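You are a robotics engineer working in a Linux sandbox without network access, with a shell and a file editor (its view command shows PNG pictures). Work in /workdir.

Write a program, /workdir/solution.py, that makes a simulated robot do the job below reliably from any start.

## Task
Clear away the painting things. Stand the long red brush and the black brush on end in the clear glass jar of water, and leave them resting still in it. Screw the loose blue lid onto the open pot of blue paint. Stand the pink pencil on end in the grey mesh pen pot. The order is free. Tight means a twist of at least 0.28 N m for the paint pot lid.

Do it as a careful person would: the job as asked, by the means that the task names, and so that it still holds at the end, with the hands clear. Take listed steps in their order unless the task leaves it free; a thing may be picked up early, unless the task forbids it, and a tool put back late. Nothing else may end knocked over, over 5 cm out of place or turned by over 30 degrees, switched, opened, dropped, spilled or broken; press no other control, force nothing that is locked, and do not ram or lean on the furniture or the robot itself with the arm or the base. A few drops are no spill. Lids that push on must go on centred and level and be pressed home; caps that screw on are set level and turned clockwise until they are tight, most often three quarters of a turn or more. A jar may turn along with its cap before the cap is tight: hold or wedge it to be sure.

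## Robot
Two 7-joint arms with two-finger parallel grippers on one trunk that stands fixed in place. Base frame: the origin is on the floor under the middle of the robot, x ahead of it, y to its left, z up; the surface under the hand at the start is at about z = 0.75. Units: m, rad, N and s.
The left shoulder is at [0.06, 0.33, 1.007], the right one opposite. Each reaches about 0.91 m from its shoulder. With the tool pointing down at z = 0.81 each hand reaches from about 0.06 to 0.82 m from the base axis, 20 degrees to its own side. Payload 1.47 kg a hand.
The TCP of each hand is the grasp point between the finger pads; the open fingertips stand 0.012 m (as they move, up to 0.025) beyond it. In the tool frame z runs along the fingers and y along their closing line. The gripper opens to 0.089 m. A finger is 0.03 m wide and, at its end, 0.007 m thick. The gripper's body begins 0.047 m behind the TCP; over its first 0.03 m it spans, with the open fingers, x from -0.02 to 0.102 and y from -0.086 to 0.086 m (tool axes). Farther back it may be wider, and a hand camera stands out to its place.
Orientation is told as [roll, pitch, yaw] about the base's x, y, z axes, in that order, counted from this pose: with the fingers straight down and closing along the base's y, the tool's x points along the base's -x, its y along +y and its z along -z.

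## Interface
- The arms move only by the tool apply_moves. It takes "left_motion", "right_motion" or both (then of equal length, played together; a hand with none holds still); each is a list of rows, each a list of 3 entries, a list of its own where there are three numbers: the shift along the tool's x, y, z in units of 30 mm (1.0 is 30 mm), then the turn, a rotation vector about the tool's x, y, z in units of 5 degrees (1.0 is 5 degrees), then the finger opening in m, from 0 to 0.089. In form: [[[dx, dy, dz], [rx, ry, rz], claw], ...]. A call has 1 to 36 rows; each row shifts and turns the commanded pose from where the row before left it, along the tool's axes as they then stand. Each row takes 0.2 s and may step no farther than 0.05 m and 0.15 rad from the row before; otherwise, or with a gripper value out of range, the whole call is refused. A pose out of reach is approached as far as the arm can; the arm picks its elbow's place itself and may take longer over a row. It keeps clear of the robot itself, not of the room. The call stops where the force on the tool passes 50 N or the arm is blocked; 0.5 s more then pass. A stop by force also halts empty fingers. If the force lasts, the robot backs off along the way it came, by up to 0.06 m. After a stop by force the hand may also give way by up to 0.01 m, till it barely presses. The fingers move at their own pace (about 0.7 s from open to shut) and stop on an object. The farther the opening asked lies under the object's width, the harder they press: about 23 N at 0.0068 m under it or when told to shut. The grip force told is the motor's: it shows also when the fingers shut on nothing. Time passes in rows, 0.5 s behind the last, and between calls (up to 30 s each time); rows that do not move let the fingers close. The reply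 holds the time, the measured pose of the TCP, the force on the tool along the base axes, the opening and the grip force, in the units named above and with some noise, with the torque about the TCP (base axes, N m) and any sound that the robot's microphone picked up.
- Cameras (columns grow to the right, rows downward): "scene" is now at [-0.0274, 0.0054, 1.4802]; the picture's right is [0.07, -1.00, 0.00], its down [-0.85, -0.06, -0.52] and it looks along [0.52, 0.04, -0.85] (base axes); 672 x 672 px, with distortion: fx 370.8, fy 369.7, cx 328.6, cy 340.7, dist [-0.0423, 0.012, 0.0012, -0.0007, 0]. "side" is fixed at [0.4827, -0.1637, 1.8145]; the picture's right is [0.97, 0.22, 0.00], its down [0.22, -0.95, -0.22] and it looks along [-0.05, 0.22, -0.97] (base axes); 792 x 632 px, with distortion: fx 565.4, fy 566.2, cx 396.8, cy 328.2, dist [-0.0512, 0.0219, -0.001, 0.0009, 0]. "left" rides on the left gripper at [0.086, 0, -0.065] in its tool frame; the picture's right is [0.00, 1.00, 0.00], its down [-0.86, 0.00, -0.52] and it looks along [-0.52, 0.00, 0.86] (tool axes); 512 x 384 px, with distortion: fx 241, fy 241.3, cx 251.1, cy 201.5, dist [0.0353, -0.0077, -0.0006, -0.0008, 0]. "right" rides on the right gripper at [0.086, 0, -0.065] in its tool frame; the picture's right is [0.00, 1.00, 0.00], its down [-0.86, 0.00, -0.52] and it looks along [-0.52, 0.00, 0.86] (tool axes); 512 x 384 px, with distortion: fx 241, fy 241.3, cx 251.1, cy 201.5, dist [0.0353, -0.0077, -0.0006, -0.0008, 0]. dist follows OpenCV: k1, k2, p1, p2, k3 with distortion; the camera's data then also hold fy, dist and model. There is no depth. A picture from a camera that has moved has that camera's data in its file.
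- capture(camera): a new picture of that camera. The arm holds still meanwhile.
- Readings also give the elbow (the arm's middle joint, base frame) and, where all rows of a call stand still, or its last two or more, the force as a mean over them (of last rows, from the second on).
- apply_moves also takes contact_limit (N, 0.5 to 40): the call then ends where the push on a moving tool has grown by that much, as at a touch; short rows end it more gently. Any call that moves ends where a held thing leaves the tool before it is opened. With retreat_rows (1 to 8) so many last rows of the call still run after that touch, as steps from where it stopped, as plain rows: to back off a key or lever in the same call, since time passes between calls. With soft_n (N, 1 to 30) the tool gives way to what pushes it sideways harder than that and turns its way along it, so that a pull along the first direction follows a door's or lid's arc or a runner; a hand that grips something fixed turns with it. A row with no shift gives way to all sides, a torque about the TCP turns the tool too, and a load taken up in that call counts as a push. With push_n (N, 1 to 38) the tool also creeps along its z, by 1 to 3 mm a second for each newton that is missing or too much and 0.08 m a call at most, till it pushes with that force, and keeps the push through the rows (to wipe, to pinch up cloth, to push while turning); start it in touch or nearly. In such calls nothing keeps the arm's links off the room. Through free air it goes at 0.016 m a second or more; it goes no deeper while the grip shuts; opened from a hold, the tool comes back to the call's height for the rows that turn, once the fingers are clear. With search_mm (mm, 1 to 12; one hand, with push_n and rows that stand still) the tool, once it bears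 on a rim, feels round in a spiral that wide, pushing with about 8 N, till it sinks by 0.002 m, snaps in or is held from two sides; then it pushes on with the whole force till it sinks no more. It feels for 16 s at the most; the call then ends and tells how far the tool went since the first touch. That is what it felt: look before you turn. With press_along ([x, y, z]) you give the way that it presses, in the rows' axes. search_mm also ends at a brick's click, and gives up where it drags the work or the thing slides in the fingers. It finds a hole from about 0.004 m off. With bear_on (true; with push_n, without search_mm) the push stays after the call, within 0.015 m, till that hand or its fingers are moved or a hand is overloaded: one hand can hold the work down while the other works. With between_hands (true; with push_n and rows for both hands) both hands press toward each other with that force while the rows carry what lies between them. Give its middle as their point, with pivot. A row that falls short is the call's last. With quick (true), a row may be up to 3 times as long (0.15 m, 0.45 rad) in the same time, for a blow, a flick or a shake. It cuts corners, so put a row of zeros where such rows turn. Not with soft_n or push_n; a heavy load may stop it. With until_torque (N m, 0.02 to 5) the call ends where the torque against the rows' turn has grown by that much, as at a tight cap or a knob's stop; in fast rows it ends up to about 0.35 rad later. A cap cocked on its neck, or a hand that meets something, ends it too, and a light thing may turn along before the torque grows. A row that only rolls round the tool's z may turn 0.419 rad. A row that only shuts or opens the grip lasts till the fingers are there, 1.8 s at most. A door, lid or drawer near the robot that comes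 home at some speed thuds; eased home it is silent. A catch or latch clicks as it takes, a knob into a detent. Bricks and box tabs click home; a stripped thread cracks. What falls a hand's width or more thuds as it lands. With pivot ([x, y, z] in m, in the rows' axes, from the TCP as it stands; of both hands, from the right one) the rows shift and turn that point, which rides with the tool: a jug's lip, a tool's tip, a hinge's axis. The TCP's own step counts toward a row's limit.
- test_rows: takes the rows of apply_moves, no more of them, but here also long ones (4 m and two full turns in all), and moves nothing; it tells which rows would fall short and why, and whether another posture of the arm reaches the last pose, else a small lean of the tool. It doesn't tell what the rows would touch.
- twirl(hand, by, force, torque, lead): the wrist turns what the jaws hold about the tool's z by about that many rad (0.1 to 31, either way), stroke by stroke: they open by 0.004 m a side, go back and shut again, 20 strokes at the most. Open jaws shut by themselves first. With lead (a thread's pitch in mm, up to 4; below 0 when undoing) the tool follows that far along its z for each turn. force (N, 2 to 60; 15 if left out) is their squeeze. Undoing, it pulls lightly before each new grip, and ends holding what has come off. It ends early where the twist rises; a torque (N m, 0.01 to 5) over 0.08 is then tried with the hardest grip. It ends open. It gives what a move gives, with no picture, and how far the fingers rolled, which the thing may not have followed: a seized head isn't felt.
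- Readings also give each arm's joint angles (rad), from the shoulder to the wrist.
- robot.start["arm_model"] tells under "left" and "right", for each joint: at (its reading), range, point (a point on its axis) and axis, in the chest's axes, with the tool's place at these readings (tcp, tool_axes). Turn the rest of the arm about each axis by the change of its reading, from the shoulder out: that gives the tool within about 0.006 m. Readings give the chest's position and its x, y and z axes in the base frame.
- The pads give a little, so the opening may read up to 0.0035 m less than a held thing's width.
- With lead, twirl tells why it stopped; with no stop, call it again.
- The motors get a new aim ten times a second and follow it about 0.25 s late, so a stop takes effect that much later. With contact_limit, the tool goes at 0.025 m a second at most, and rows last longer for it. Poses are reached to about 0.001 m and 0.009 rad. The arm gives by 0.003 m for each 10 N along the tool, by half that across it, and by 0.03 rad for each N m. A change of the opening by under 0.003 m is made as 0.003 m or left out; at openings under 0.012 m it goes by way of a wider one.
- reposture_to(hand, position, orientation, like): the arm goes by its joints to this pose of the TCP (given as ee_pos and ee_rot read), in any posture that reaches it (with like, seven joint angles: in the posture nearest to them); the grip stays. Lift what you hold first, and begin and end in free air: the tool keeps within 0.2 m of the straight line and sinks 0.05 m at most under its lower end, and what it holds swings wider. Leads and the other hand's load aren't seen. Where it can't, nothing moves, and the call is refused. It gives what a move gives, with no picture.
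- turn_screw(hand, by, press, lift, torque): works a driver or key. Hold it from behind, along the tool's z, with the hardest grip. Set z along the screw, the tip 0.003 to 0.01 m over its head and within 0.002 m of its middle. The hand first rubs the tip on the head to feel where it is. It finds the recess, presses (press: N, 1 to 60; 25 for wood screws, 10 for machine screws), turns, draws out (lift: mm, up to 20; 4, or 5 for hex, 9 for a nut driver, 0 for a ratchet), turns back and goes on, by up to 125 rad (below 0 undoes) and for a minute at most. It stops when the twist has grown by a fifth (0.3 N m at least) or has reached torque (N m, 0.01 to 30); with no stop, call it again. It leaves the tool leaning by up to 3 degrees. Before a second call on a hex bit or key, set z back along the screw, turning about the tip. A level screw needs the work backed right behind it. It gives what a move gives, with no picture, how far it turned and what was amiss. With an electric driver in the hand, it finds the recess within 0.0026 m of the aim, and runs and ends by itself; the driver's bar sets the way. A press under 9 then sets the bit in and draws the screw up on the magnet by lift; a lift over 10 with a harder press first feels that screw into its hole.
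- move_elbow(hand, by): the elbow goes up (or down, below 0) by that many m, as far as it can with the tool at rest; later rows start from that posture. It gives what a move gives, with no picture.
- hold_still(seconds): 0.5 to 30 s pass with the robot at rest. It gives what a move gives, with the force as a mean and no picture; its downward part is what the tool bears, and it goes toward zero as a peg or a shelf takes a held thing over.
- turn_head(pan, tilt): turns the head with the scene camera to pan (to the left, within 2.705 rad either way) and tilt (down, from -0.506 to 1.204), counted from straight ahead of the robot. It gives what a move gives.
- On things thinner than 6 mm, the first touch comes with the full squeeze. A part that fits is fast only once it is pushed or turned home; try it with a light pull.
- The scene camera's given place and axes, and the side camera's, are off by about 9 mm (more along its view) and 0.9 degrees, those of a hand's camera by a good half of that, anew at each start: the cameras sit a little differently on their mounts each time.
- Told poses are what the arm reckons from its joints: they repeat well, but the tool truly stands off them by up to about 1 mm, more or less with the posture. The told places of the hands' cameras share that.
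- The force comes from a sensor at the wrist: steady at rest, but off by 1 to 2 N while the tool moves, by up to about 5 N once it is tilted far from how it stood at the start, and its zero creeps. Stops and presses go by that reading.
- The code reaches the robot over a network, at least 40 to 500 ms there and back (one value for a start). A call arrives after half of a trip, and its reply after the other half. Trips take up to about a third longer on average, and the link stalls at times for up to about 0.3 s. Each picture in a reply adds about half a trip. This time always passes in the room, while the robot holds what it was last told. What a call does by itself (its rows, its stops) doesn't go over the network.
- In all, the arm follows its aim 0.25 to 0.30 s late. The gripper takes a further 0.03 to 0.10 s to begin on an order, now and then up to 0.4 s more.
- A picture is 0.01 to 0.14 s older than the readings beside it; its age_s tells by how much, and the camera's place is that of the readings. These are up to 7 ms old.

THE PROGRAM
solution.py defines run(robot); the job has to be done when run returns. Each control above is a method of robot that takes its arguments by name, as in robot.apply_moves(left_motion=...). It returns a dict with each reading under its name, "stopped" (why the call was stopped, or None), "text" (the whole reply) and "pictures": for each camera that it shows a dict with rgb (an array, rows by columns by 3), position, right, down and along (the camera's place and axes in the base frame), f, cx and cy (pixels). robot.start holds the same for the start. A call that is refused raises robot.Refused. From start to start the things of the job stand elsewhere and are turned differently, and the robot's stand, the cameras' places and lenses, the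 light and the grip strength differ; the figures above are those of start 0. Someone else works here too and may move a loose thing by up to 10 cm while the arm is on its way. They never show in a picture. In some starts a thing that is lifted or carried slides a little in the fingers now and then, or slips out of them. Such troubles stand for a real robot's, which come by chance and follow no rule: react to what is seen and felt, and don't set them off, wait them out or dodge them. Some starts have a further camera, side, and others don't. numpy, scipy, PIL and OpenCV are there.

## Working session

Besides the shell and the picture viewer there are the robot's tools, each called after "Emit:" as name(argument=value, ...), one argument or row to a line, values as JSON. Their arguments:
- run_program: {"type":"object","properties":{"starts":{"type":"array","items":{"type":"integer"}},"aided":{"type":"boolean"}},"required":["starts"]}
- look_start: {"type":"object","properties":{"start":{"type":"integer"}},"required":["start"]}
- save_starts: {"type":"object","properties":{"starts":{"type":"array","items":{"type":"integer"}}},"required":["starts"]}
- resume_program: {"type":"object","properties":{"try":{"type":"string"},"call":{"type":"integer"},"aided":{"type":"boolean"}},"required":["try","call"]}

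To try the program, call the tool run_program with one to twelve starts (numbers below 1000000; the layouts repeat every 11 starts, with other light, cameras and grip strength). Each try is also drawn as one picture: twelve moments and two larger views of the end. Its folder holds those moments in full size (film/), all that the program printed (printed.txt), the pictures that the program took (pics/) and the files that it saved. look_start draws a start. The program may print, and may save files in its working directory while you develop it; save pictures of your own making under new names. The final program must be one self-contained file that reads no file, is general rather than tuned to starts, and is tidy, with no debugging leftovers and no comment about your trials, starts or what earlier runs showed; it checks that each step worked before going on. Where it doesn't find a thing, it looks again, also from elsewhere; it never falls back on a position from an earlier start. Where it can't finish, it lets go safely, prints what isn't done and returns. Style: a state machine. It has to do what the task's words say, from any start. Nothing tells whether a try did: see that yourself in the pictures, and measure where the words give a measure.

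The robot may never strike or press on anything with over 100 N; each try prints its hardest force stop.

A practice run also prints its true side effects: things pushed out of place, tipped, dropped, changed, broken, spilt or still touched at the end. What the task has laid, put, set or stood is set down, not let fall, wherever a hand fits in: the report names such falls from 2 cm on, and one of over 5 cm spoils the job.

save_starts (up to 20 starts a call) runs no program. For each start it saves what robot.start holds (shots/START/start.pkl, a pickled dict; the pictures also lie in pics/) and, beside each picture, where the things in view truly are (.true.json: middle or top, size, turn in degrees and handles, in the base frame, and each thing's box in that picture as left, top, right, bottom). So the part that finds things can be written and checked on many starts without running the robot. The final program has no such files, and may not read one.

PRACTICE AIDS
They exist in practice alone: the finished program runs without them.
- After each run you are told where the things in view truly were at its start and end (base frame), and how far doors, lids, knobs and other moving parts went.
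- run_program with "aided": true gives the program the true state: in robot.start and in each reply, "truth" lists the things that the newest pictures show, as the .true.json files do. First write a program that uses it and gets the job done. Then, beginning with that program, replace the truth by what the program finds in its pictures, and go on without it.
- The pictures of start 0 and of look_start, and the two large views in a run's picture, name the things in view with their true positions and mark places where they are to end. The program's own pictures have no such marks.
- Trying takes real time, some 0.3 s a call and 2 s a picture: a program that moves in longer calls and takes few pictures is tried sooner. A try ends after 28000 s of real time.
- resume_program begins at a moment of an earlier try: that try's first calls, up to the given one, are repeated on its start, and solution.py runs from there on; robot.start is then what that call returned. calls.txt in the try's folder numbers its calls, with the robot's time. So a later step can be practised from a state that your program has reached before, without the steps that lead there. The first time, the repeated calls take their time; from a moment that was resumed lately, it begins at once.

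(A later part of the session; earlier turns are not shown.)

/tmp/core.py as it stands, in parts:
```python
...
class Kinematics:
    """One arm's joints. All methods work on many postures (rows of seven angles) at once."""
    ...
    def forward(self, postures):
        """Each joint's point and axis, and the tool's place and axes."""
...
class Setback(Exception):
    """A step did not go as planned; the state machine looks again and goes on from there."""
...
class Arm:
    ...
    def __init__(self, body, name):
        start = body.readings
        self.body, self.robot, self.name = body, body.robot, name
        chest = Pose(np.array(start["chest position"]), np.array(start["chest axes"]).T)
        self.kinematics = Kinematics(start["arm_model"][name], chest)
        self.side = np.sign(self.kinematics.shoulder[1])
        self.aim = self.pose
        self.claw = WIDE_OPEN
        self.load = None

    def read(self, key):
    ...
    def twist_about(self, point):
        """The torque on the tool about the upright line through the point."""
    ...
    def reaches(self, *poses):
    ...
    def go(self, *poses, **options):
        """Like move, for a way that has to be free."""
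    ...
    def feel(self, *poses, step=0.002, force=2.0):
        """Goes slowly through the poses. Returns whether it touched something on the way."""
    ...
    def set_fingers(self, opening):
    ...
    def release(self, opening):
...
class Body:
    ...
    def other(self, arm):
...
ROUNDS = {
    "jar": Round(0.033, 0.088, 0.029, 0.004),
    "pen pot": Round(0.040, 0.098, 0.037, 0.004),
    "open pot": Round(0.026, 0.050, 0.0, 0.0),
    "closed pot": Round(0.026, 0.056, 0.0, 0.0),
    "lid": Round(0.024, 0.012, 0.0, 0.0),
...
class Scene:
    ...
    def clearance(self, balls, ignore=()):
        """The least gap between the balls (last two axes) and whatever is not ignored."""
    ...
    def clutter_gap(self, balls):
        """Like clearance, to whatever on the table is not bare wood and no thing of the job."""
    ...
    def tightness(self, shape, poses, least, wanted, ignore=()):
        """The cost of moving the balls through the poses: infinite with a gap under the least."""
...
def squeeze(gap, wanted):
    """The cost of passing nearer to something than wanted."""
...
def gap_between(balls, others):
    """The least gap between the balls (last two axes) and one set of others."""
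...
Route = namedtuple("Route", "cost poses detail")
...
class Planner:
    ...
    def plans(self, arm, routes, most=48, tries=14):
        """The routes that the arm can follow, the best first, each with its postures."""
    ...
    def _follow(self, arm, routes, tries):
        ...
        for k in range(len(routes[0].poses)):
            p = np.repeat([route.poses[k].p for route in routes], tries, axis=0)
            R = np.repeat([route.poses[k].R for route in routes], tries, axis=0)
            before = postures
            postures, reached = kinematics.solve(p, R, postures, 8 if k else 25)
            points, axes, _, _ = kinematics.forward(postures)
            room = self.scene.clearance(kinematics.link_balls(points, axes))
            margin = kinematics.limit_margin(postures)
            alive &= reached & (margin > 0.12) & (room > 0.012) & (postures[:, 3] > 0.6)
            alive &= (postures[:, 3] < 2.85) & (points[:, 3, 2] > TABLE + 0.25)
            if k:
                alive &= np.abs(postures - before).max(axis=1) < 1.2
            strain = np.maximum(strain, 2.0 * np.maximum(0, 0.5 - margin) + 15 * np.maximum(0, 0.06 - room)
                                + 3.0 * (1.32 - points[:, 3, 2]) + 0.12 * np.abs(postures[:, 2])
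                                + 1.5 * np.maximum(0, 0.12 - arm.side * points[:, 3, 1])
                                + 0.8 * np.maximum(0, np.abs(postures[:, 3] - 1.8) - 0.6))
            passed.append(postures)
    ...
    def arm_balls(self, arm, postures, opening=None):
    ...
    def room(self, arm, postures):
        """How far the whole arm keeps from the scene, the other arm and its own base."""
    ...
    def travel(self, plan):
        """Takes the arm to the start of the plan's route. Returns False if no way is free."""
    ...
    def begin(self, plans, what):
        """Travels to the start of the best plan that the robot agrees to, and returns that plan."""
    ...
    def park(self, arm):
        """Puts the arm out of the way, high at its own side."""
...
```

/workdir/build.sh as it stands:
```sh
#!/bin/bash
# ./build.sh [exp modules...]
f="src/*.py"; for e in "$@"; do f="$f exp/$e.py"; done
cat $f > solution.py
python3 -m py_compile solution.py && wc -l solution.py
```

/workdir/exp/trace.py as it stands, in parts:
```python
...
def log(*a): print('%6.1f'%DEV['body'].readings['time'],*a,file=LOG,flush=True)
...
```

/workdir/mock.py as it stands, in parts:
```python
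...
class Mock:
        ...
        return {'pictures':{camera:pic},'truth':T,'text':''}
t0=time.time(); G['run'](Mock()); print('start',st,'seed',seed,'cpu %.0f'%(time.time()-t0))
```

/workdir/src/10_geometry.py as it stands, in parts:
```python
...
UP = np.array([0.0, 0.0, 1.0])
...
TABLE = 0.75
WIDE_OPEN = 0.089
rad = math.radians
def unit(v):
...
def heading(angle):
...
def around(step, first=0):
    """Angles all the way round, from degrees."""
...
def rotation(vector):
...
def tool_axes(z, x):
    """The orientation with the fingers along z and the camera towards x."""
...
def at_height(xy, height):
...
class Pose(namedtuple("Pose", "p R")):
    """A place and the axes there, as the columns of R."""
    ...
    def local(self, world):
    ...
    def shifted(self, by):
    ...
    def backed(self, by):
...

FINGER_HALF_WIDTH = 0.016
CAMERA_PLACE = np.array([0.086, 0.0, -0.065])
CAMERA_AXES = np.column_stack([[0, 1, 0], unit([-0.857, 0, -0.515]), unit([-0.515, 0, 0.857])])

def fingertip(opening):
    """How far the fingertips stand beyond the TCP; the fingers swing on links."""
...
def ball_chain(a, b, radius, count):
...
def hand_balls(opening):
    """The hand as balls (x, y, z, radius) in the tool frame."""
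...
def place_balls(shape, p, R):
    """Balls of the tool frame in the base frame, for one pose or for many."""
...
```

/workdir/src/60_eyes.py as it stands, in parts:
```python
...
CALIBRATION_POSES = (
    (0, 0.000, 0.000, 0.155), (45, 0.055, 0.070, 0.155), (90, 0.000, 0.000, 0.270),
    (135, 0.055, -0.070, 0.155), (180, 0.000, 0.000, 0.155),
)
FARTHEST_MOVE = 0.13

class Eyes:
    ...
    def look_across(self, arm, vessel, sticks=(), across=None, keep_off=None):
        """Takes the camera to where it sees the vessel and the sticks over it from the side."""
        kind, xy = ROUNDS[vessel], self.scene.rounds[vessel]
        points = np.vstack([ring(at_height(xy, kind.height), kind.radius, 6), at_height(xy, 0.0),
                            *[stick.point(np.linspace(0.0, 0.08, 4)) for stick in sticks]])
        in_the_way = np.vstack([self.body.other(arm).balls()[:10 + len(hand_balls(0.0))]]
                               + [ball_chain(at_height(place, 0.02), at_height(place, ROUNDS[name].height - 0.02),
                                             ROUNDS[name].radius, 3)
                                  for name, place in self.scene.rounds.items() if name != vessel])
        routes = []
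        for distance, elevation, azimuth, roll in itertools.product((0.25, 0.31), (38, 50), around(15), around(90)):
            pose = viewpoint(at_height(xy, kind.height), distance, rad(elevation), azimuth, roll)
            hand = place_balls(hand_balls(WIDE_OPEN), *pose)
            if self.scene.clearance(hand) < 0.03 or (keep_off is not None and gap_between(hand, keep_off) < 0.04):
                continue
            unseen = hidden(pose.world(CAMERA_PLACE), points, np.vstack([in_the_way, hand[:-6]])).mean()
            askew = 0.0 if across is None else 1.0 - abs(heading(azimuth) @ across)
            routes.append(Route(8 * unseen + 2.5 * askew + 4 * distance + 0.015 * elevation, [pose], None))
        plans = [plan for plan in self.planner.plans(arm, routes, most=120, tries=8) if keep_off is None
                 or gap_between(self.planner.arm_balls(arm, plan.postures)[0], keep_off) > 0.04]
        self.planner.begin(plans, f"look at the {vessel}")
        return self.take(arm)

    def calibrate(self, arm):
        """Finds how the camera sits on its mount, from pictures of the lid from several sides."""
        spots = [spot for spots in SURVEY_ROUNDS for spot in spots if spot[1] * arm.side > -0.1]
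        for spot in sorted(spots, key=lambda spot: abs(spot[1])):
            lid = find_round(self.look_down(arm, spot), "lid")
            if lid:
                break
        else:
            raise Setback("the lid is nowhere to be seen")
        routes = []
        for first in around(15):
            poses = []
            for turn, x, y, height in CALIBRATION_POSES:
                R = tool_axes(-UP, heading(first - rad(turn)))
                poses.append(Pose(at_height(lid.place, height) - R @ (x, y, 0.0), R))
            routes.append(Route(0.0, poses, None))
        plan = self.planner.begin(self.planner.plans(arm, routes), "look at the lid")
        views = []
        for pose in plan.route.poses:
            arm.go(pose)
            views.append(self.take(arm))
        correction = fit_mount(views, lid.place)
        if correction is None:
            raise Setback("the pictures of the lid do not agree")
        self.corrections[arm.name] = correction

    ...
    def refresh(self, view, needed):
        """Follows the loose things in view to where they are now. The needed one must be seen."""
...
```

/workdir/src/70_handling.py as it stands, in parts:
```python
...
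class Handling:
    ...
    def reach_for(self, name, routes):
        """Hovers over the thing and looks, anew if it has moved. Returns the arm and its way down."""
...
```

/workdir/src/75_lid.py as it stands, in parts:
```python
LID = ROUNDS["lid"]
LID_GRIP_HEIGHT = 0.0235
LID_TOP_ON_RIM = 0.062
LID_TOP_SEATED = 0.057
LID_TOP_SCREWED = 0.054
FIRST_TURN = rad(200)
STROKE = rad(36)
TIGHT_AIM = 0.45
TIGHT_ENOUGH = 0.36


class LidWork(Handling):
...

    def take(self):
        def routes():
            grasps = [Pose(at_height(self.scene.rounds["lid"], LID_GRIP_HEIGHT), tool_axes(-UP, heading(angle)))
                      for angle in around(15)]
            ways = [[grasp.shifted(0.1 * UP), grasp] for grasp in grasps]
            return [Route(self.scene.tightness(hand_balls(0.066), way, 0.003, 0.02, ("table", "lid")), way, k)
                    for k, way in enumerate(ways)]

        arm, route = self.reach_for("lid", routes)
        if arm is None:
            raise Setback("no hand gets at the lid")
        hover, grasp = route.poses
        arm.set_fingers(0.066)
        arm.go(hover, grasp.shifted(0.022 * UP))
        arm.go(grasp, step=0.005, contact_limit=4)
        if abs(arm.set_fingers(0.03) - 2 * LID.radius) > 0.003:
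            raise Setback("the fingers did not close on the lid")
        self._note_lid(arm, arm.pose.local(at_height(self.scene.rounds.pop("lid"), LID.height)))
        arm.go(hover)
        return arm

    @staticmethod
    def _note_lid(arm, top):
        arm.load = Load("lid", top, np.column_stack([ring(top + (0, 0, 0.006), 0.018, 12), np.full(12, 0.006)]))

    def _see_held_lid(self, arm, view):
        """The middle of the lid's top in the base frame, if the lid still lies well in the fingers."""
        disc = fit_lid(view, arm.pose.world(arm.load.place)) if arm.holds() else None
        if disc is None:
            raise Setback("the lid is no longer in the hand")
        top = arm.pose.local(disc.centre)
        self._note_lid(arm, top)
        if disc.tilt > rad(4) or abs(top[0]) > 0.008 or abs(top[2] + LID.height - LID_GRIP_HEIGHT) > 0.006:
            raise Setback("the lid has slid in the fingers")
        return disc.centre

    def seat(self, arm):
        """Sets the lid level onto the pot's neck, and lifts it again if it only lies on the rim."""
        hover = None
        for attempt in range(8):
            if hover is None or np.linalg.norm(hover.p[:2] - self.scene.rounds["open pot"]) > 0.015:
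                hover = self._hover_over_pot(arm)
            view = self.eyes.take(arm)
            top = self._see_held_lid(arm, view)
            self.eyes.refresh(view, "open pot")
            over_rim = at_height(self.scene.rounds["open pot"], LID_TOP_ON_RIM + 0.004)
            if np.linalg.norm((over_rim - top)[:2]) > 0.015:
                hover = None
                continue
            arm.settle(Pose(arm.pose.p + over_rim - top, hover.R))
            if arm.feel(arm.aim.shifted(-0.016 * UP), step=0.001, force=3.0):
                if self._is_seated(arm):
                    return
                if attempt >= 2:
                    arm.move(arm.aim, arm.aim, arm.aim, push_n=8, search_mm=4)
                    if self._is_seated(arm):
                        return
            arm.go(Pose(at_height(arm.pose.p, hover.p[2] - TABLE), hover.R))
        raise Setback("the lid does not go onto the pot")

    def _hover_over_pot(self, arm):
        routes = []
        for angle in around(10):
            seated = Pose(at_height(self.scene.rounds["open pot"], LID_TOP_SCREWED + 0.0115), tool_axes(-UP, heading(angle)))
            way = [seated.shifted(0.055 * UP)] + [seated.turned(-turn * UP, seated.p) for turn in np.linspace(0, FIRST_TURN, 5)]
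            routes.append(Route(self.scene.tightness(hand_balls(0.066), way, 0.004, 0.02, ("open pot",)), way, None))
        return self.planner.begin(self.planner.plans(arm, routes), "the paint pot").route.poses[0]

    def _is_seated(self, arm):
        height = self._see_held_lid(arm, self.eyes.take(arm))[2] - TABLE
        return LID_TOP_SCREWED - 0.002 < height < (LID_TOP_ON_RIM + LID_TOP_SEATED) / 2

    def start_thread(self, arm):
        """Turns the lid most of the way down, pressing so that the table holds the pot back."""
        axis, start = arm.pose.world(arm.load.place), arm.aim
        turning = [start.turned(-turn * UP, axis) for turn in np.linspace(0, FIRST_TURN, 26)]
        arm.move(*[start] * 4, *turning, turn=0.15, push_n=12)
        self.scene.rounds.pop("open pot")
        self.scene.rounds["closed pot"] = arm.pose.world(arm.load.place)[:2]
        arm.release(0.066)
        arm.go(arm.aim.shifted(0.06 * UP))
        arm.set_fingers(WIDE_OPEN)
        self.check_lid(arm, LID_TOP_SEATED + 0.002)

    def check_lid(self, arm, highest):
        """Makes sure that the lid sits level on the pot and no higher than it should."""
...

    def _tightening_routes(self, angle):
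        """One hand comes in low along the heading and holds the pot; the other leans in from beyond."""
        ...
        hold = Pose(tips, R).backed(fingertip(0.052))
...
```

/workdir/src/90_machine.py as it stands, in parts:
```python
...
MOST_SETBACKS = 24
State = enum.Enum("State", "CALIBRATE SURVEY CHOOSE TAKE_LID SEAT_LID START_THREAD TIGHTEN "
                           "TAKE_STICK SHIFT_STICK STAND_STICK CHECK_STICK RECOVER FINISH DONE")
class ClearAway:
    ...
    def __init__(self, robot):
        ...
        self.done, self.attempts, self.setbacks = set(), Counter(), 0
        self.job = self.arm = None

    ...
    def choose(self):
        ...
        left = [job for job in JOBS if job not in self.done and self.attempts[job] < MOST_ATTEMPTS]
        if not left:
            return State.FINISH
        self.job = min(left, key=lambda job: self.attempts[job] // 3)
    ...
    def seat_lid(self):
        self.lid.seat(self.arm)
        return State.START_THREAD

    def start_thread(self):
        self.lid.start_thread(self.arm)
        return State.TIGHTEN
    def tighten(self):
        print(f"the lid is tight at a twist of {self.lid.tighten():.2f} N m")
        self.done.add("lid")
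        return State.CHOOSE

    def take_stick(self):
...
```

```bash
cd /workdir; export OMP_NUM_THREADS=1; python3 - <<'EOF'
s=open('src/75_lid.py').read()
a=s.index("    def _tightening_routes"); 
s=s[:a]+'''    def _holding_route(self, pot, angle):
        """The hand that holds the pot comes in low along the heading, its camera on top."""
        u, pitch = heading(angle), rad(25)
        low, past = 0.003 + FINGER_HALF_WIDTH * math.cos(pitch), 0.010 - FINGER_HALF_WIDTH * math.sin(pitch)
        hold = Pose(at_height(pot, low) + past * u, tool_axes(math.cos(pitch) * u - math.sin(pitch) * UP, UP))
        hold = hold.backed(fingertip(0.052))
        before = hold.shifted(0.03 * UP - 0.06 * u)
        way = [before.shifted(0.12 * UP), before, hold]
        return Route(self.scene.tightness(hand_balls(0.07), way, 0.004, 0.02, ("table", "closed pot")), way, angle)

    def _turning_route(self, pot, stroke):
        """The hand that turns the lid leans away from the other one and swings round the pot's axis."""
        u, lean, axis = heading(stroke.heading), rad(22), at_height(pot, 0.044)
        grip = Pose(axis, tool_axes(-math.sin(lean) * u - math.cos(lean) * UP, u)).backed(fingertip(0.047))
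        first, last = grip.turned(stroke.first * UP, axis), grip.turned(stroke.last * UP, axis)
        way = [first.backed(0.1).shifted(0.04 * u), first.backed(0.03), first, last, last.backed(0.09)]
        cost = self.scene.tightness(hand_balls(0.062), way, 0.004, 0.02, ("closed pot",))
        return Route(cost - 2 * (stroke.first - stroke.last), way, stroke)

    def _tightening_plans(self, pot):
        """Pairs of plans, for the holding arm and the turning arm, the best first."""
        holding = [self._holding_route(pot, angle) for angle in around(10)]
        turning = [self._turning_route(pot, Stroke(route.detail, rad(first), rad(last)))
                   for route in holding if route.cost < math.inf for first, last in ((17, -17), (17, -1), (1, -17))]
        pairs = []
        for holder in self.body.arms.values():
            turner = self.body.other(holder)
            holds = {plan.route.detail: plan for plan in self.planner.plans(holder, holding, tries=24)}
            wanted = [route for route in turning if route.detail.heading in holds]
            for turn in self.planner.plans(turner, wanted, most=120, tries=20):
                hold = holds[turn.route.detail.heading]
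                links = self.planner.arm_balls(turner, turn.postures)[:, :LINK_BALLS].reshape(-1, 4)
                gap = gap_between(self.planner.arm_balls(holder, hold.postures), links).min()
                if gap > 0.03:
                    pairs.append((hold.cost + turn.cost + squeeze(gap, 0.08), hold, turn))
        return [pair[1:] for pair in sorted(pairs, key=lambda pair: pair[0])]

    def roomy_place(self):
        """The nearest place to which the pot can go straight and where both hands get at it."""
        pot, kind = self.scene.rounds["closed pot"], ROUNDS["closed pot"]
        for distance in (0.03, 0.06, 0.09, 0.12):
            found = []
            for angle in around(30):
                place = pot + distance * heading(angle)[:2]
                path = np.array(ball_chain(at_height(pot, 0.02), at_height(place, 0.02), kind.radius, 8))
                if self.scene.clearance(path, ("table", "closed pot")) > 0.008 and self.scene.clutter_gap(path[-1:]) > 0:
                    found += [(hold.cost + turn.cost, angle) for hold, turn in self._tightening_plans(place)[:1]]
            if found:
                return pot + distance * heading(min(found)[1])[:2]
        raise Setback("there is no room for two hands at the paint pot")

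    def move_pot(self, place):
        """Takes the closed pot by its lid and moves it, barely off the table, to the place."""
        def ways():
            for angle in around(15):
                start, end = (Pose(at_height(xy, LID_TOP_SCREWED + LID_IN_HAND), tool_axes(-UP, heading(angle)))
                              for xy in (self.scene.rounds["closed pot"], place))
                yield [start.shifted(0.07 * UP), start, end, end.shifted(0.06 * UP)]

        arm, (_, _, end, away) = self._grip_lid("closed pot", ways)
        arm.go(arm.aim.shifted(0.004 * UP), end.shifted(0.004 * UP), step=0.006)
        arm.feel(end.shifted(-0.01 * UP))
        self.scene.rounds["closed pot"] = place
        arm.release(LID_OPENING)
        arm.go(away)
        arm.set_fingers(WIDE_OPEN)
        self._check_lid(arm, LID_TOP_SEATED + 0.002)

    def tighten(self):
        """Holds the pot with one hand and turns the lid with the other. Returns the twist, or None without room."""
        planned = self.scene.rounds["closed pot"]
        for hold, turn in self._tightening_plans(planned)[:5]:
            holder, turner = hold.arm, turn.arm
            self.planner.park(holder)
            if (self.planner.travel(turn) and turner.reaches(*turn.route.poses[1:])
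                    and self.planner.travel(hold) and holder.reaches(*hold.route.poses[1:])):
                break
        else:
            return None
        turner.set_fingers(0.062)
        holder.set_fingers(0.07)
        self.eyes.refresh(self.eyes.take(turner), "closed pot")
        pot = self.scene.rounds["closed pot"]
        holding, turning = self._holding_route(pot, hold.route.detail), self._turning_route(pot, turn.route.detail)
        if np.linalg.norm(pot - planned) > 0.015 or holding.cost + turning.cost == math.inf:
            raise Setback("the paint pot has been moved")
        holder.go(*holding.poses[:2])
        holder.go(holding.poses[2], step=0.01, contact_limit=4)
        if abs(holder.set_fingers(0.035) - 0.051) > 0.004:
            raise Setback("the fingers did not close on the paint pot")
        self.eyes.refresh(self.eyes.take(turner), "closed pot")
        twist = self._turn_till_tight(holder, turner, self._turning_route(self.scene.rounds["closed pot"], turning.detail))
        turner.go(turner.aim.backed(0.09))
        holder.set_fingers(0.07)
        holder.go(*holding.poses[1::-1])
        for arm in (holder, turner):
            arm.set_fingers(WIDE_OPEN)
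        self._check_lid(turner, LID_TOP_SCREWED + 0.002)
        return twist

    def _turn_till_tight(self, holder, turner, route):
        near, first = route.poses[1:3]
        axis, stroke = at_height(self.scene.rounds["closed pot"], 0.0), route.detail.first - route.detail.last
        turner.go(near)
        for _ in range(int(MOST_TURN / stroke)):
            turner.go(first, step=0.01, contact_limit=6)
            unloaded = turner.twist_about(axis) - holder.twist_about(axis)
            if abs(turner.set_fingers(LID_SQUEEZE) - 2 * LID.radius) > 0.003:
                raise Setback("the fingers did not close on the lid")
            turned = twist = most = 0.0
            while turned < stroke and twist < TIGHT_AIM:
                turned = min(stroke, turned + rad(6 if twist < 0.2 else 3))
                turner.go(first.turned(-turned * UP, axis))
                twist = (turner.twist_about(axis) - holder.twist_about(axis) - unloaded) / 2
                most = max(most, twist)
            turner.set_fingers(0.062)
            if most > TIGHT_ENOUGH:
                return most
            turner.go(turner.aim.backed(0.015), first.backed(0.015))
        raise Setback("the lid turns on and on without getting tight")


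'''
a=s.index("    def take(self)"); b=s.index("    @staticmethod")
s=s[:a]+'''    def _grip_lid(self, name, ways):
        """Grips the lid from above. Each of the ways begins with a pose over it and the grasp."""
        def routes():
            return [Route(self.scene.tightness(hand_balls(LID_OPENING), way, 0.003, 0.02, ("table", name)), way, k)
                    for k, way in enumerate(ways())]

        arm, route = self.reach_for(name, routes)
        if arm is None:
            raise Setback(f"no hand gets at the {name}")
        hover, grasp = route.poses[:2]
        arm.set_fingers(LID_OPENING)
        arm.go(hover, grasp.shifted(0.022 * UP))
        arm.go(grasp, step=0.005, contact_limit=4)
        if abs(arm.set_fingers(LID_SQUEEZE) - 2 * LID.radius) > 0.003:
            raise Setback("the fingers did not close on the lid")
        return arm, route.poses

    def take(self):
        def ways():
            for angle in around(15):
                grasp = Pose(at_height(self.scene.rounds["lid"], LID.height + LID_IN_HAND), tool_axes(-UP, heading(angle)))
                yield [grasp.shifted(0.1 * UP), grasp]

        arm, (hover, _) = self._grip_lid("lid", ways)
        self._note_lid(arm, arm.pose.local(at_height(self.scene.rounds.pop("lid"), LID.height)))
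        arm.go(hover)
        return arm

'''+s[b:]
s=s.replace("LID_GRIP_HEIGHT = 0.0235\n","LID_OPENING, LID_SQUEEZE = 0.066, 0.03\nLID_IN_HAND = 0.0115\n").replace("STROKE = rad(36)\n","MOST_TURN = rad(450)\n")
s=s.replace("abs(top[2] + LID.height - LID_GRIP_HEIGHT)","abs(top[2] - LID_IN_HAND)").replace("LID_TOP_SCREWED + 0.0115","LID_TOP_SCREWED + LID_IN_HAND").replace("hand_balls(0.066)","hand_balls(LID_OPENING)").replace("release(0.066)","release(LID_OPENING)").replace("self.check_lid","self._check_lid").replace("def check_lid","def _check_lid")
s=s.replace("TIGHT_ENOUGH = 0.36\n","TIGHT_ENOUGH = 0.38\nStroke = namedtuple(\"Stroke\", \"heading first last\")\n")
open('src/75_lid.py','w').write(s)

s=open('src/10_geometry.py').read()
s=s.replace("FINGER_HALF_WIDTH = 0.016\n","FINGER_HALF_WIDTH = 0.016\nLINK_BALLS, CAMERA_BALLS = 10, 6\n")
open('src/10_geometry.py','w').write(s)

s=open('src/60_eyes.py').read()
s=s.replace("[:-6]","[:-CAMERA_BALLS]").replace("[:10 + len","[:LINK_BALLS + len")
a=s.index("        routes = []\n        for first in around(15)"); b=s.index("        plan = self.planner.begin(self.planner.plans(arm, routes), \"look at the lid\")")
s=s[:a]+'''        target, routes = at_height(lid.place, 0.0), []
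        inward = unit(np.cross(UP, (arm.kinematics.shoulder - target) * (1, 1, 0)))
        for lean, first in itertools.product(np.radians([0, 18, 36]), around(15)):
            poses = []
            for turn, *offset in CALIBRATION_POSES:
                R = rotation(lean * inward) @ tool_axes(-UP, heading(first - rad(turn)))
                pose = Pose(target - R @ offset, R)
                lowest = self.scene.clearance(place_balls(hand_balls(WIDE_OPEN), *pose))
                poses.append(pose.backed(max(0.0, SAFE_HEIGHT - lowest) / math.cos(lean)))
            routes.append(Route(2 * lean, poses, None))
'''+s[b:].replace("self.planner.plans(arm, routes), \"look at the lid\"","self.planner.plans(arm, routes, most=72), \"look at the lid\"")
s=s.replace("FARTHEST_MOVE = 0.13","SAFE_HEIGHT = 0.14")
s=s.replace("lowest = self.scene.clearance(place_balls(hand_balls(WIDE_OPEN), *pose))","lowest = min(z - radius for *_, z, radius in place_balls(hand_balls(WIDE_OPEN), *pose)) - TABLE")
open('src/60_eyes.py','w').write(s)

s=open('src/90_machine.py').read()
s=s.replace('''        print(f"the lid is tight at a twist of {self.lid.tighten():.2f} N m")
        self.done.add("lid")
        return State.CHOOSE
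''','''        twist = self.lid.tighten()
        if twist is None:
            return State.SHIFT_POT
        print(f"the lid is tight at a twist of {twist:.2f} N m")
        self.done.add("lid")
        return State.CHOOSE

    def shift_pot(self):
        if self.pot_home is None:
            self.pot_home = self.scene.rounds["closed pot"]
        self.lid.move_pot(self.lid.roomy_place())
        return State.CHOOSE

    def return_pot(self):
        self.attempts["pot"] += 1
        self.lid.move_pot(self.pot_home)
        self.pot_home = None
        return State.CHOOSE
''')
s=s.replace('START_THREAD TIGHTEN "','START_THREAD TIGHTEN SHIFT_POT RETURN_POT "')
s=s.replace("self.job = self.arm = None","self.job = self.arm = self.pot_home = None")
s=s.replace('''        if not left:
            return State.FINISH''','''        if "lid" not in left and "closed pot" in rounds and self.pot_home is not None and self.attempts["pot"] < 3:
            return State.RETURN_POT
        if not left:
            return State.FINISH''')
open('src/90_machine.py','w').write(s)
EOF
./build.sh trace stub;  seq 0 10 | xargs -P2 -I{} sh -c 'timeout 250 python3 mock.py {} 2>&1 | grep -v "^done\|is tight" | tail -8; grep SHIFT mock/{}/log.txt'
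```

```text
1444 solution.py
start 1 seed None cpu 10
start 0 seed None cpu 11
 154.1 SHIFT_STICK black brush call 128 cpu 7
start 2 seed None cpu 10
start 3 seed None cpu 10
start 4 seed None cpu 10
start 5 seed None cpu 15
  69.4 SHIFT_POT lid call 60 cpu 3
start 6 seed None cpu 11
start 7 seed None cpu 10
start 8 seed None cpu 11
start 9 seed None cpu 10
start 10 seed None cpu 10
```

```bash
cd /workdir; export OMP_NUM_THREADS=1; cat > mockall.sh <<'EOF'
#!/bin/bash
# mockall.sh seed : all layouts with random moves
export OMP_NUM_THREADS=1
seq 0 10 | xargs -P2 -I{} sh -c 'o=$(timeout 280 python3 mock.py {} '$1' 2>&1 | grep -v "^done\|is tight" | sort | uniq -c | tail -6); n=$(grep -c SHIFT mock/{}/log.txt); p=$(grep "noplan\|MOCK" mock/{}/log.txt | head -2| cut -c1-130); echo "$o" | tr -s " " | tr "\n" ";"; echo " shifts $n $p"'
EOF
chmod +x mockall.sh; ./mockall.sh 1; ./mockall.sh 2;  ./mockall.sh 3
```

```text
 1 start 1 seed 1 cpu 10; shifts 0 
 1 NOT DONE: screw the lid tight onto the paint pot; 6 SEAT_LID: found no way to the paint pot; 1 start 0 seed 1 cpu 16; shifts 0   54.9    noplan the paint pot 0 [] []
  88.3    noplan the paint pot 0 [] []
 1 start 2 seed 1 cpu 10; shifts 0 
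 1 start 3 seed 1 cpu 10; shifts 0 
 1 NOT DONE: screw the lid tight onto the paint pot; 6 SEAT_LID: found no way to the paint pot; 1 start 4 seed 1 cpu 16; shifts 0   54.6    noplan the paint pot 0 [] []
  88.9    noplan the paint pot 0 [] []
 1 NOT DONE: screw the lid tight onto the paint pot; 6 SEAT_LID: found no way to the paint pot; 1 start 5 seed 1 cpu 14; shifts 0   53.6    noplan the paint pot 0 [] []
  87.5    noplan the paint pot 0 [] []
 1 start 6 seed 1 cpu 10; shifts 0 
 1 start 7 seed 1 cpu 9; shifts 0 
 1 start 8 seed 1 cpu 9; shifts 0 
 1 start 9 seed 1 cpu 9; shifts 0 
 1 start 10 seed 1 cpu 9; shifts 0 
 1 start 1 seed 2 cpu 9; shifts 0 
 1 start 0 seed 2 cpu 11; shifts 2 
 1 start 2 seed 2 cpu 10; shifts 0 
 1 start 3 seed 2 cpu 10; shifts 1 
 1 start 4 seed 2 cpu 9; shifts 0 
 1 start 5 seed 2 cpu 9; shifts 0 
 1 start 7 seed 2 cpu 9; shifts 0 
 1 STAND_STICK: found no way to look at the pen pot; 1 start 6 seed 2 cpu 12; shifts 0  128.9    noplan look at the pen pot 0 [] []
 1 start 8 seed 2 cpu 10; shifts 1 
 1 NOT DONE: screw the lid tight onto the paint pot; 6 SEAT_LID: found no way to the paint pot; 1 start 9 seed 2 cpu 13; shifts 0   53.9    noplan the paint pot 0 [] []
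  87.8    noplan the paint pot 0 [] []
 1 start 10 seed 2 cpu 9; shifts 0 
 1 start 1 seed 3 cpu 9; shifts 0 
 1 start 0 seed 3 cpu 9; shifts 0 
 1 NOT DONE: stand the pencil in the pen pot; 6 SHIFT_STICK: no hand gets at the pencil; 1 start 2 seed 3 cpu 10; shifts 6 
 1 start 3 seed 3 cpu 10; shifts 0 
 1 start 5 seed 3 cpu 9; shifts 0 
 1 start 4 seed 3 cpu 10; shifts 1 
 1 start 7 seed 3 cpu 9; shifts 0 
 1 STAND_STICK: found no way to look at the pen pot; 1 start 6 seed 3 cpu 13; shifts 1  130.1    noplan look at the pen pot 0 [] []
 1 start 8 seed 3 cpu 10; shifts 0 
 1 start 9 seed 3 cpu 10; shifts 0 
 1 start 10 seed 3 cpu 9; shifts 0 
```

```bash
cd /workdir; export OMP_NUM_THREADS=1; python3 - <<'EOF'
s=open('mock.py').read()
s=s.replace("t0=time.time(); G['run'](Mock());","t0=time.time(); M=Mock(); L0={n:v[:,:2].round(2).tolist() for n,v in M.th.items()}; G['run'](M); log(L0);")
open('mock.py','w').write(s)
EOF
for a in "0 1" "4 1" "5 1" "9 2" "2 3" "6 2"; do python3 mock.py $a >/dev/null; tail -1 mock/${a% *}/log.txt; done
```

```text
 368.2 {'red brush': [[0.63, 0.5], [0.53, 0.3]], 'black brush': [[0.44, -0.16], [0.59, -0.07]], 'pencil': [[0.66, -0.14], [0.78, -0.04]], 'jar': [[0.51, 0.14]], 'pen pot': [[0.56, -0.26]], 'pot': [[0.73, 0.07]], 'lid': [[0.48, 0.24]]}
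 372.7 {'red brush': [[0.78, 0.21], [0.56, 0.18]], 'black brush': [[0.72, -0.3], [0.54, -0.32]], 'pencil': [[0.78, -0.11], [0.63, -0.12]], 'jar': [[0.5, -0.04]], 'pen pot': [[0.5, -0.19]], 'pot': [[0.72, 0.01]], 'lid': [[0.62, 0.13]]}
 362.0 {'red brush': [[0.57, 0.54], [0.66, 0.33]], 'black brush': [[0.35, -0.3], [0.52, -0.24]], 'pencil': [[0.75, -0.09], [0.6, -0.1]], 'jar': [[0.6, 0.04]], 'pen pot': [[0.44, -0.07]], 'pot': [[0.5, 0.02]], 'lid': [[0.57, 0.23]]}
 358.0 {'red brush': [[0.44, 0.37], [0.67, 0.36]], 'black brush': [[0.62, -0.16], [0.6, -0.34]], 'pencil': [[0.73, -0.05], [0.6, -0.12]], 'jar': [[0.63, 0.01]], 'pen pot': [[0.44, -0.09]], 'pot': [[0.45, 0.01]], 'lid': [[0.48, 0.21]]}
 286.8 {'red brush': [[0.51, 0.22], [0.73, 0.27]], 'black brush': [[0.68, -0.62], [0.59, -0.47]], 'pencil': [[0.78, -0.26], [0.77, -0.11]], 'jar': [[0.67, -0.09]], 'pen pot': [[0.63, -0.31]], 'pot': [[0.54, -0.06]], 'lid': [[0.58, 0.13]]}
 264.7 {'red brush': [[0.65, 0.09], [0.68, 0.31]], 'black brush': [[0.59, -0.51], [0.43, -0.59]], 'pencil': [[0.78, -0.12], [0.74, -0.26]], 'jar': [[0.61, -0.2]], 'pen pot': [[0.65, -0.4]], 'pot': [[0.49, -0.09]], 'lid': [[0.58, 0.11]]}
```

```bash
cd /workdir; export OMP_NUM_THREADS=1; python3 - <<'EOF'
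s=open('src/75_lid.py').read()
a=s.index("    def _hover_over_pot"); b=s.index("    def _is_seated")
s=s[:a]+'''    def _plan_over_pot(self, arm):
        """Goes over the pot, turned so that the wrist has room for a long turn of the lid."""
        place, routes = at_height(self.scene.rounds["open pot"], LID_TOP_SCREWED + LID_IN_HAND), []
        for angle, turn in itertools.product(around(10), np.radians([200, 100, 40])):
            seated = Pose(place, tool_axes(-UP, heading(angle)))
            way = [seated.shifted(0.055 * UP)] + [seated.turned(-part * UP, place) for part in np.linspace(0, turn, 5)]
            cost = self.scene.tightness(hand_balls(LID_OPENING), way, 0.003, 0.015, ("open pot",))
            routes.append(Route(cost - turn, way, turn))
        return self.planner.begin(self.planner.plans(arm, routes), "get the lid over the pot").route

'''+s[b:]
s=s.replace('''        hover = None
        for attempt in range(8):
            if hover is None or np.linalg.norm(hover.p[:2] - self.scene.rounds["open pot"]) > 0.015:
                hover = self._hover_over_pot(arm)
            view''','''        route = self._plan_over_pot(arm)
        for attempt in range(8):
            hover, view''').replace("hover, view = self.eyes.take(arm)","hover, view = route.poses[0], self.eyes.take(arm)")
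s=s.replace('''                hover = None
                continue''','''                route = self._plan_over_pot(arm)
                continue''')
s=s.replace("                    return\n","                    return route.detail\n")
s=s.replace('''"""Sets the lid level onto the pot's neck, and lifts it again if it only lies on the rim."""''','''"""Sets the lid level onto the pot's neck. Returns how far the wrist may turn from there."""''')
s=s.replace("def start_thread(self, arm):","def start_thread(self, arm, turn):").replace("[start.turned(-turn * UP, axis) for turn in np.linspace(0, FIRST_TURN, 26)]","[start.turned(-part * UP, axis) for part in np.linspace(0, turn, 26)]").replace("FIRST_TURN = rad(200)\n","")
s=s.replace("LID_OPENING, LID_SQUEEZE = 0.066","LID_OPENING, LID_SQUEEZE = 0.062").replace("hand_balls(0.062)","hand_balls(LID_OPENING)").replace("set_fingers(0.062)","set_fingers(LID_OPENING)")
open('src/75_lid.py','w').write(s)
s=open('src/90_machine.py').read()
s=s.replace("        self.lid.seat(self.arm)\n","        self.free_turn = self.lid.seat(self.arm)\n").replace("start_thread(self.arm)","start_thread(self.arm, self.free_turn)").replace("self.pot_home = None\n\n    def run","self.pot_home = self.free_turn = None\n\n    def run")
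open('src/90_machine.py','w').write(s)
s=open('src/30_scene.py').read()
s=s.replace("(postures[:, 3] > 0.6)","(postures[:, 3] > 0.2)")
open('src/30_scene.py','w').write(s)
s=open('src/60_eyes.py').read()
s=s.replace("(0.25, 0.31), (38, 50)","(0.25, 0.32, 0.40), (38, 50)")
open('src/60_eyes.py','w').write(s)
import sys; sys.path.insert(0,'/tmp')
from core import *
import pickle
st=pickle.load(open('shots/0/start.pkl','rb'))
k=Kinematics(st['arm_model']['left'],Pose(np.array(st['chest position']),np.array(st['chest axes']).T))
for e in (0,.5,1,1.5,2,2.3,2.5,2.7,2.85,3):
    q=np.array([[0,0,0,e,0,1,0.]]); p,a,_,_=k.forward(q); print(e,np.linalg.norm(p[0,5]-p[0,1]).round(3),end='; ')
EOF
```

```text
0 0.636; 0.5 0.648; 1 0.62; 1.5 0.554; 2 0.454; 2.3 0.38; 2.5 0.326; 2.7 0.269; 2.85 0.226; 3 0.181; 
```

```bash
cd /workdir; sed -i 's/(postures\[:, 3\] > 0.2)/(postures[:, 3] > 0.52)/' src/30_scene.py; ./build.sh trace stub; export OMP_NUM_THREADS=1; python3 mock.py 5 1 | tail -6
```

```text
1443 solution.py
NOT DONE: screw the lid tight onto the paint pot
done: stand the pencil in the pen pot
done: stand the black brush in the jar
done: stand the red brush in the jar
start 5 seed 1 cpu 25
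```

Emit:
run_program(
  starts=[2,7],
  aided=true,
)

```text
start 2: the program ran to its end; ended at 331 s after 209 calls; force stops 0; side effects: none; picture: runs/012_start2/film.png
truly, at the start (base frame, m): art brush middle [0.624, 0.241, 0.755], turned 137.0 degrees; rinsing jar middle [0.669, -0.089, 0.794], turned 104.0 degrees; paste brush middle [0.63, -0.512, 0.754], turned -43.0 degrees; paint pot middle [0.555, -0.061, 0.775], turned 73.0 degrees; coloured pencil middle [0.746, -0.196, 0.753], turned -27.0 degrees; pen pot middle [0.604, -0.33, 0.799], turned -2.0 degrees; paint pot lid middle [0.55, 0.1, 0.756], turned -90.0 degrees; paper swim ring middle [0.73, -0.385, 0.75], its own corners [[0.719, -0.374, 0.75], [0.719, -0.396, 0.75], [0.741, -0.396, 0.75], [0.741, -0.375, 0.75]], 100% lying open; paper swim ring middle [0.735, -0.315, 0.75], its own corners [[0.724, -0.304, 0.75], [0.724, -0.326, 0.75], [0.746, -0.326, 0.75], [0.746, -0.304, 0.75]], 100% lying open
truly, at the end (base frame, m): art brush middle [0.656, -0.115, 0.851], turned 70.0 degrees; rinsing jar middle [0.669, -0.089, 0.794], turned 104.0 degrees; paste brush middle [0.684, -0.077, 0.832], turned -121.0 degrees; paint pot middle [0.555, -0.066, 0.775], turned 47.0 degrees; coloured pencil middle [0.611, -0.326, 0.815], turned -143.0 degrees; pen pot middle [0.604, -0.33, 0.799], turned -2.0 degrees
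truly, parts that move: black binder clip jaw turns from 0 (shut) to 38 (open) degrees: -0 at the start, -0 to -0 on the way, -0 at the end; black binder clip upper wire turns from 0 (shut) to 160 (open) degrees: -0 at the start, -0 to -0 on the way, -0 at the end; black binder clip lower wire turns from 0 (shut) to 160 (open) degrees: -0 at the start, -0 to -0 on the way, -0 at the end; hot glue rod slides from 0 (shut) to 45 (open) mm: 0 at the start, 0 to 0 on the way, 0 at the end; glue gun switch slides from 0 (shut) to 8 (open) mm: 0 at the start, 0 to 0 on the way, 0 at the end; glue gun trigger slides from 0 (shut) to 10 (open) mm: -0 at the start, -0 to -0 on the way, -0 at the end
the lid is tight at a twist of 0.48 N m
done: screw the lid tight onto the paint pot
done: stand the pencil in the pen pot
done: stand the black brush in the jar
done: stand the red brush in the jar

start 7: the program ran to its end; ended at 322 s after 367 calls; force stops 0; side effects: paste brush is still touched; picture: runs/012_start7/film.png
truly, at the start (base frame, m): art brush middle [0.589, 0.325, 0.755], turned 140.0 degrees; rinsing jar middle [0.541, 0.112, 0.794], turned -32.0 degrees; paste brush middle [0.349, -0.348, 0.754], turned 99.0 degrees; paint pot middle [0.375, 0.041, 0.775], turned -140.0 degrees; coloured pencil middle [0.6, -0.134, 0.753], turned -138.0 degrees; pen pot middle [0.421, -0.175, 0.799], turned 29.0 degrees; paint pot lid middle [0.45, 0.15, 0.756], turned -90.0 degrees
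truly, at the end (base frame, m): art brush middle [0.589, 0.325, 0.755], turned 140.0 degrees; rinsing jar middle [0.541, 0.112, 0.794], turned -32.0 degrees; paste brush middle [0.349, -0.348, 0.948], turned 99.0 degrees; paint pot middle [0.377, 0.038, 0.775], turned -154.0 degrees; coloured pencil middle [0.42, -0.167, 0.815], turned -81.0 degrees; pen pot middle [0.421, -0.175, 0.799], turned 29.0 degrees; paper swim ring middle [0.63, -0.335, 0.75], its own corners [[0.619, -0.324, 0.75], [0.619, -0.346, 0.75], [0.641, -0.346, 0.75], [0.641, -0.325, 0.75]], 100% lying open; paper swim ring middle [0.635, -0.265, 0.75], its own corners [[0.624, -0.254, 0.75], [0.624, -0.276, 0.75], [0.646, -0.276, 0.75], [0.646, -0.254, 0.75]], 100% lying open; wooden parasol stand middle [0.7, -0.295, 0.763], turned -90.0 degrees; foam base board middle [0.695, -0.55, 0.752], turned -88.0 degrees
truly, parts that move: black binder clip upper wire turns from 0 (shut) to 160 (open) degrees: -0 at the start, -0 to -0 on the way, -0 at the end; black binder clip jaw turns from 0 (shut) to 38 (open) degrees: -0 at the start, -0 to -0 on the way, -0 at the end; black binder clip lower wire turns from 0 (shut) to 160 (open) degrees: -0 at the start, -0 to -0 on the way, -0 at the end; hot glue rod slides from 0 (shut) to 45 (open) mm: 0 at the start, 0 to 0 on the way, 0 at the end; glue gun switch slides from 0 (shut) to 8 (open) mm: 0 at the start, 0 to 0 on the way, 0 at the end
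the lid is tight at a twist of 0.47 N m
STAND_STICK: found no way to the jar
RECOVER: found no way to lay the black brush down
RECOVER: found no way to lay the black brush down
RECOVER: found no way to lay the black brush down
RECOVER: found no way to lay the black brush down
RECOVER: found no way to lay the black brush down
RECOVER: found no way to lay the black brush down
RECOVER: found no way to lay the black brush down
RECOVER: found no way to lay the black brush down
RECOVER: found no way to lay the black brush down
RECOVER: found no way to lay the black brush down
RECOVER: found no way to lay the black brush down
RECOVER: found no way to lay the black brush down
RECOVER: found no way to lay the black brush down
RECOVER: found no way to lay the black brush down
RECOVER: found no way to lay the black brush down
RECOVER: found no way to lay the black brush down
RECOVER: found no way to lay the black brush down
RECOVER: found no way to lay the black brush down
RECOVER: found no way to lay the black brush down
RECOVER: found no way to lay the black brush down
RECOVER: found no way to lay the black brush down
RECOVER: found no way to lay the black brush down
RECOVER: found no way to lay the black brush down
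FINISH: found no way to lay the black brush down
done: screw the lid tight onto the paint pot
done: stand the pencil in the pen pot
NOT DONE: stand the black brush in the jar
NOT DONE: stand the red brush in the jar
```

```bash
cd /workdir; grep -v "view\|^ *[0-9.]* CHOOSE" runs/012_start2/log.txt | cut -c1-190 | head -50; grep -v view runs/012_start7/log.txt | grep -A22 "STAND_STICK black" | cut -c1-250
```

```text
   0.0 CALIBRATE None call 0 cpu 1
   9.3    plan look at the lid left n 39 rank 0 cost 0.22 route 0.00 
  28.1    plan look at the lid right n 36 rank 0 cost 0.74 route 0.00 
  39.8 SURVEY None call 30 cpu 2
  56.1 TAKE_LID lid call 40 cpu 2
  62.1    plan reach the lid left n 24 rank 0 cost 0.34 route 0.00 21
  71.1 SEAT_LID lid call 49 cpu 2
  73.9    plan get the lid over the pot left n 31 rank 0 cost -2.96 route -3.49 3.490658503988659
  73.9       lid ([0.555, -0.061, 0.853], -25.0, 0) pot [0.555, -0.061, 0.775] guess [ 0.5548 -0.0611  0.8584]
  82.3       lid ([0.555, -0.06, 0.8], -25.0, 0) pot [0.555, -0.06, 0.775] guess [ 0.5554 -0.0604  0.8069]
  82.3 START_THREAD lid call 58 cpu 3
  95.0       lid ([0.555, -0.063, 0.798], 135.0, 0) pot [0.555, -0.063, 0.775] guess [ 0.5551 -0.0642  0.804 ]
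  95.0 TIGHTEN lid call 64 cpu 3
 163.3       lid ([0.555, -0.066, 0.798], 48.0, 0) pot [0.555, -0.066, 0.775] guess [ 0.555 -0.063  0.804]
 163.3 TAKE_STICK pencil call 112 cpu 4
 172.2    plan reach the pencil right n 2 rank 0 cost 0.89 route 0.20 [0.126 0.   ]
 183.8 STAND_STICK pencil call 123 cpu 4
 189.7    plan the pen pot right n 94 rank 0 cost 1.55 route 1.28 [0.6981 0.     0.    ]
 194.1    plan look at the pen pot left n 52 rank 0 cost 2.25 route 1.58 
 194.1       held pencil (array([-0.0509, -0.0007,  0.0241]), -140.0, 66) guess [-0.0513  0.      0.0235]
 210.8 CHECK_STICK pencil call 137 cpu 6
 215.7 TAKE_STICK black brush call 141 cpu 6
 222.8    plan reach the black brush right n 3 rank 0 cost 2.00 route 1.50 [0.116 0.   ]
 234.2 STAND_STICK black brush call 152 cpu 6
 241.4    plan the jar right n 74 rank 0 cost 1.29 route 0.87 [1.0472 0.     0.    ]
 245.8    plan look at the jar left n 56 rank 0 cost 1.97 route 1.65 
 245.8       held black brush (array([-0.0252, -0.0004,  0.0211]), -120.0, 69) guess [-0.0261  0.      0.0213]
 261.5 CHECK_STICK black brush call 167 cpu 8
 266.4 TAKE_STICK red brush call 171 cpu 8
 272.8    plan reach the red brush left n 3 rank 0 cost 0.43 route 0.00 [0.126 0.   ]
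 285.1 STAND_STICK red brush call 182 cpu 8
 285.1    refused reposture_to it found no way there; nothing moved
 285.1    refused reposture_to it found no way there; nothing moved
 291.1    plan the jar left n 11 rank 2 cost 2.53 route 1.60 [ 4.1888 -0.014   0.8727]
 295.4    plan look at the jar right n 36 rank 0 cost 2.24 route 1.75 
 295.4       held red brush (array([-0.0133, -0.0007,  0.0214]), 59.0, 81) guess [-0.0135  0.      0.0221]
 311.2 CHECK_STICK red brush call 198 cpu 10
 316.3 FINISH red brush call 202 cpu 10
 316.3 RECOVER red brush call 202 cpu 10
 330.7 END cpu 10
 232.6 STAND_STICK black brush call 165 cpu 6
 232.6    refused reposture_to it found no way there; nothing moved
 232.6    refused reposture_to it found no way there; nothing moved
 232.6    refused reposture_to it found no way there; nothing moved
 232.6    refused reposture_to it found no way there; nothing moved
 235.6    refused reposture_to it found no way there; nothing moved
 235.6    refused reposture_to it found no way there; nothing moved
 235.6    noplan the jar 73 [0.021, 0.021, 0.021, 0.021, 0.021, 0.021] [0.114]
 235.6 !! Setback('found no way to the jar')
 235.6 RECOVER black brush call 172 cpu 7
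 239.4    refused reposture_to it found no way there; nothing moved
 239.4    refused reposture_to it found no way there; nothing moved
 239.4    refused reposture_to it found no way there; nothing moved
 239.4    refused reposture_to it found no way there; nothing moved
 239.4    refused reposture_to it found no way there; nothing moved
 239.4    refused reposture_to it found no way there; nothing moved
 239.4    noplan lay the black brush down 48 [0.079, 0.089, 0.113, 0.098, 0.118, 0.09] [0.1245]
 239.4 !! Setback('found no way to lay the black brush down')
 239.4 RECOVER black brush call 181 cpu 8
 243.9    refused reposture_to it found no way there; nothing moved
 243.9    refused reposture_to it found no way there; nothing moved
 243.9    refused reposture_to it found no way there; nothing moved
 243.9    refused reposture_to it found no way there; nothing moved
```

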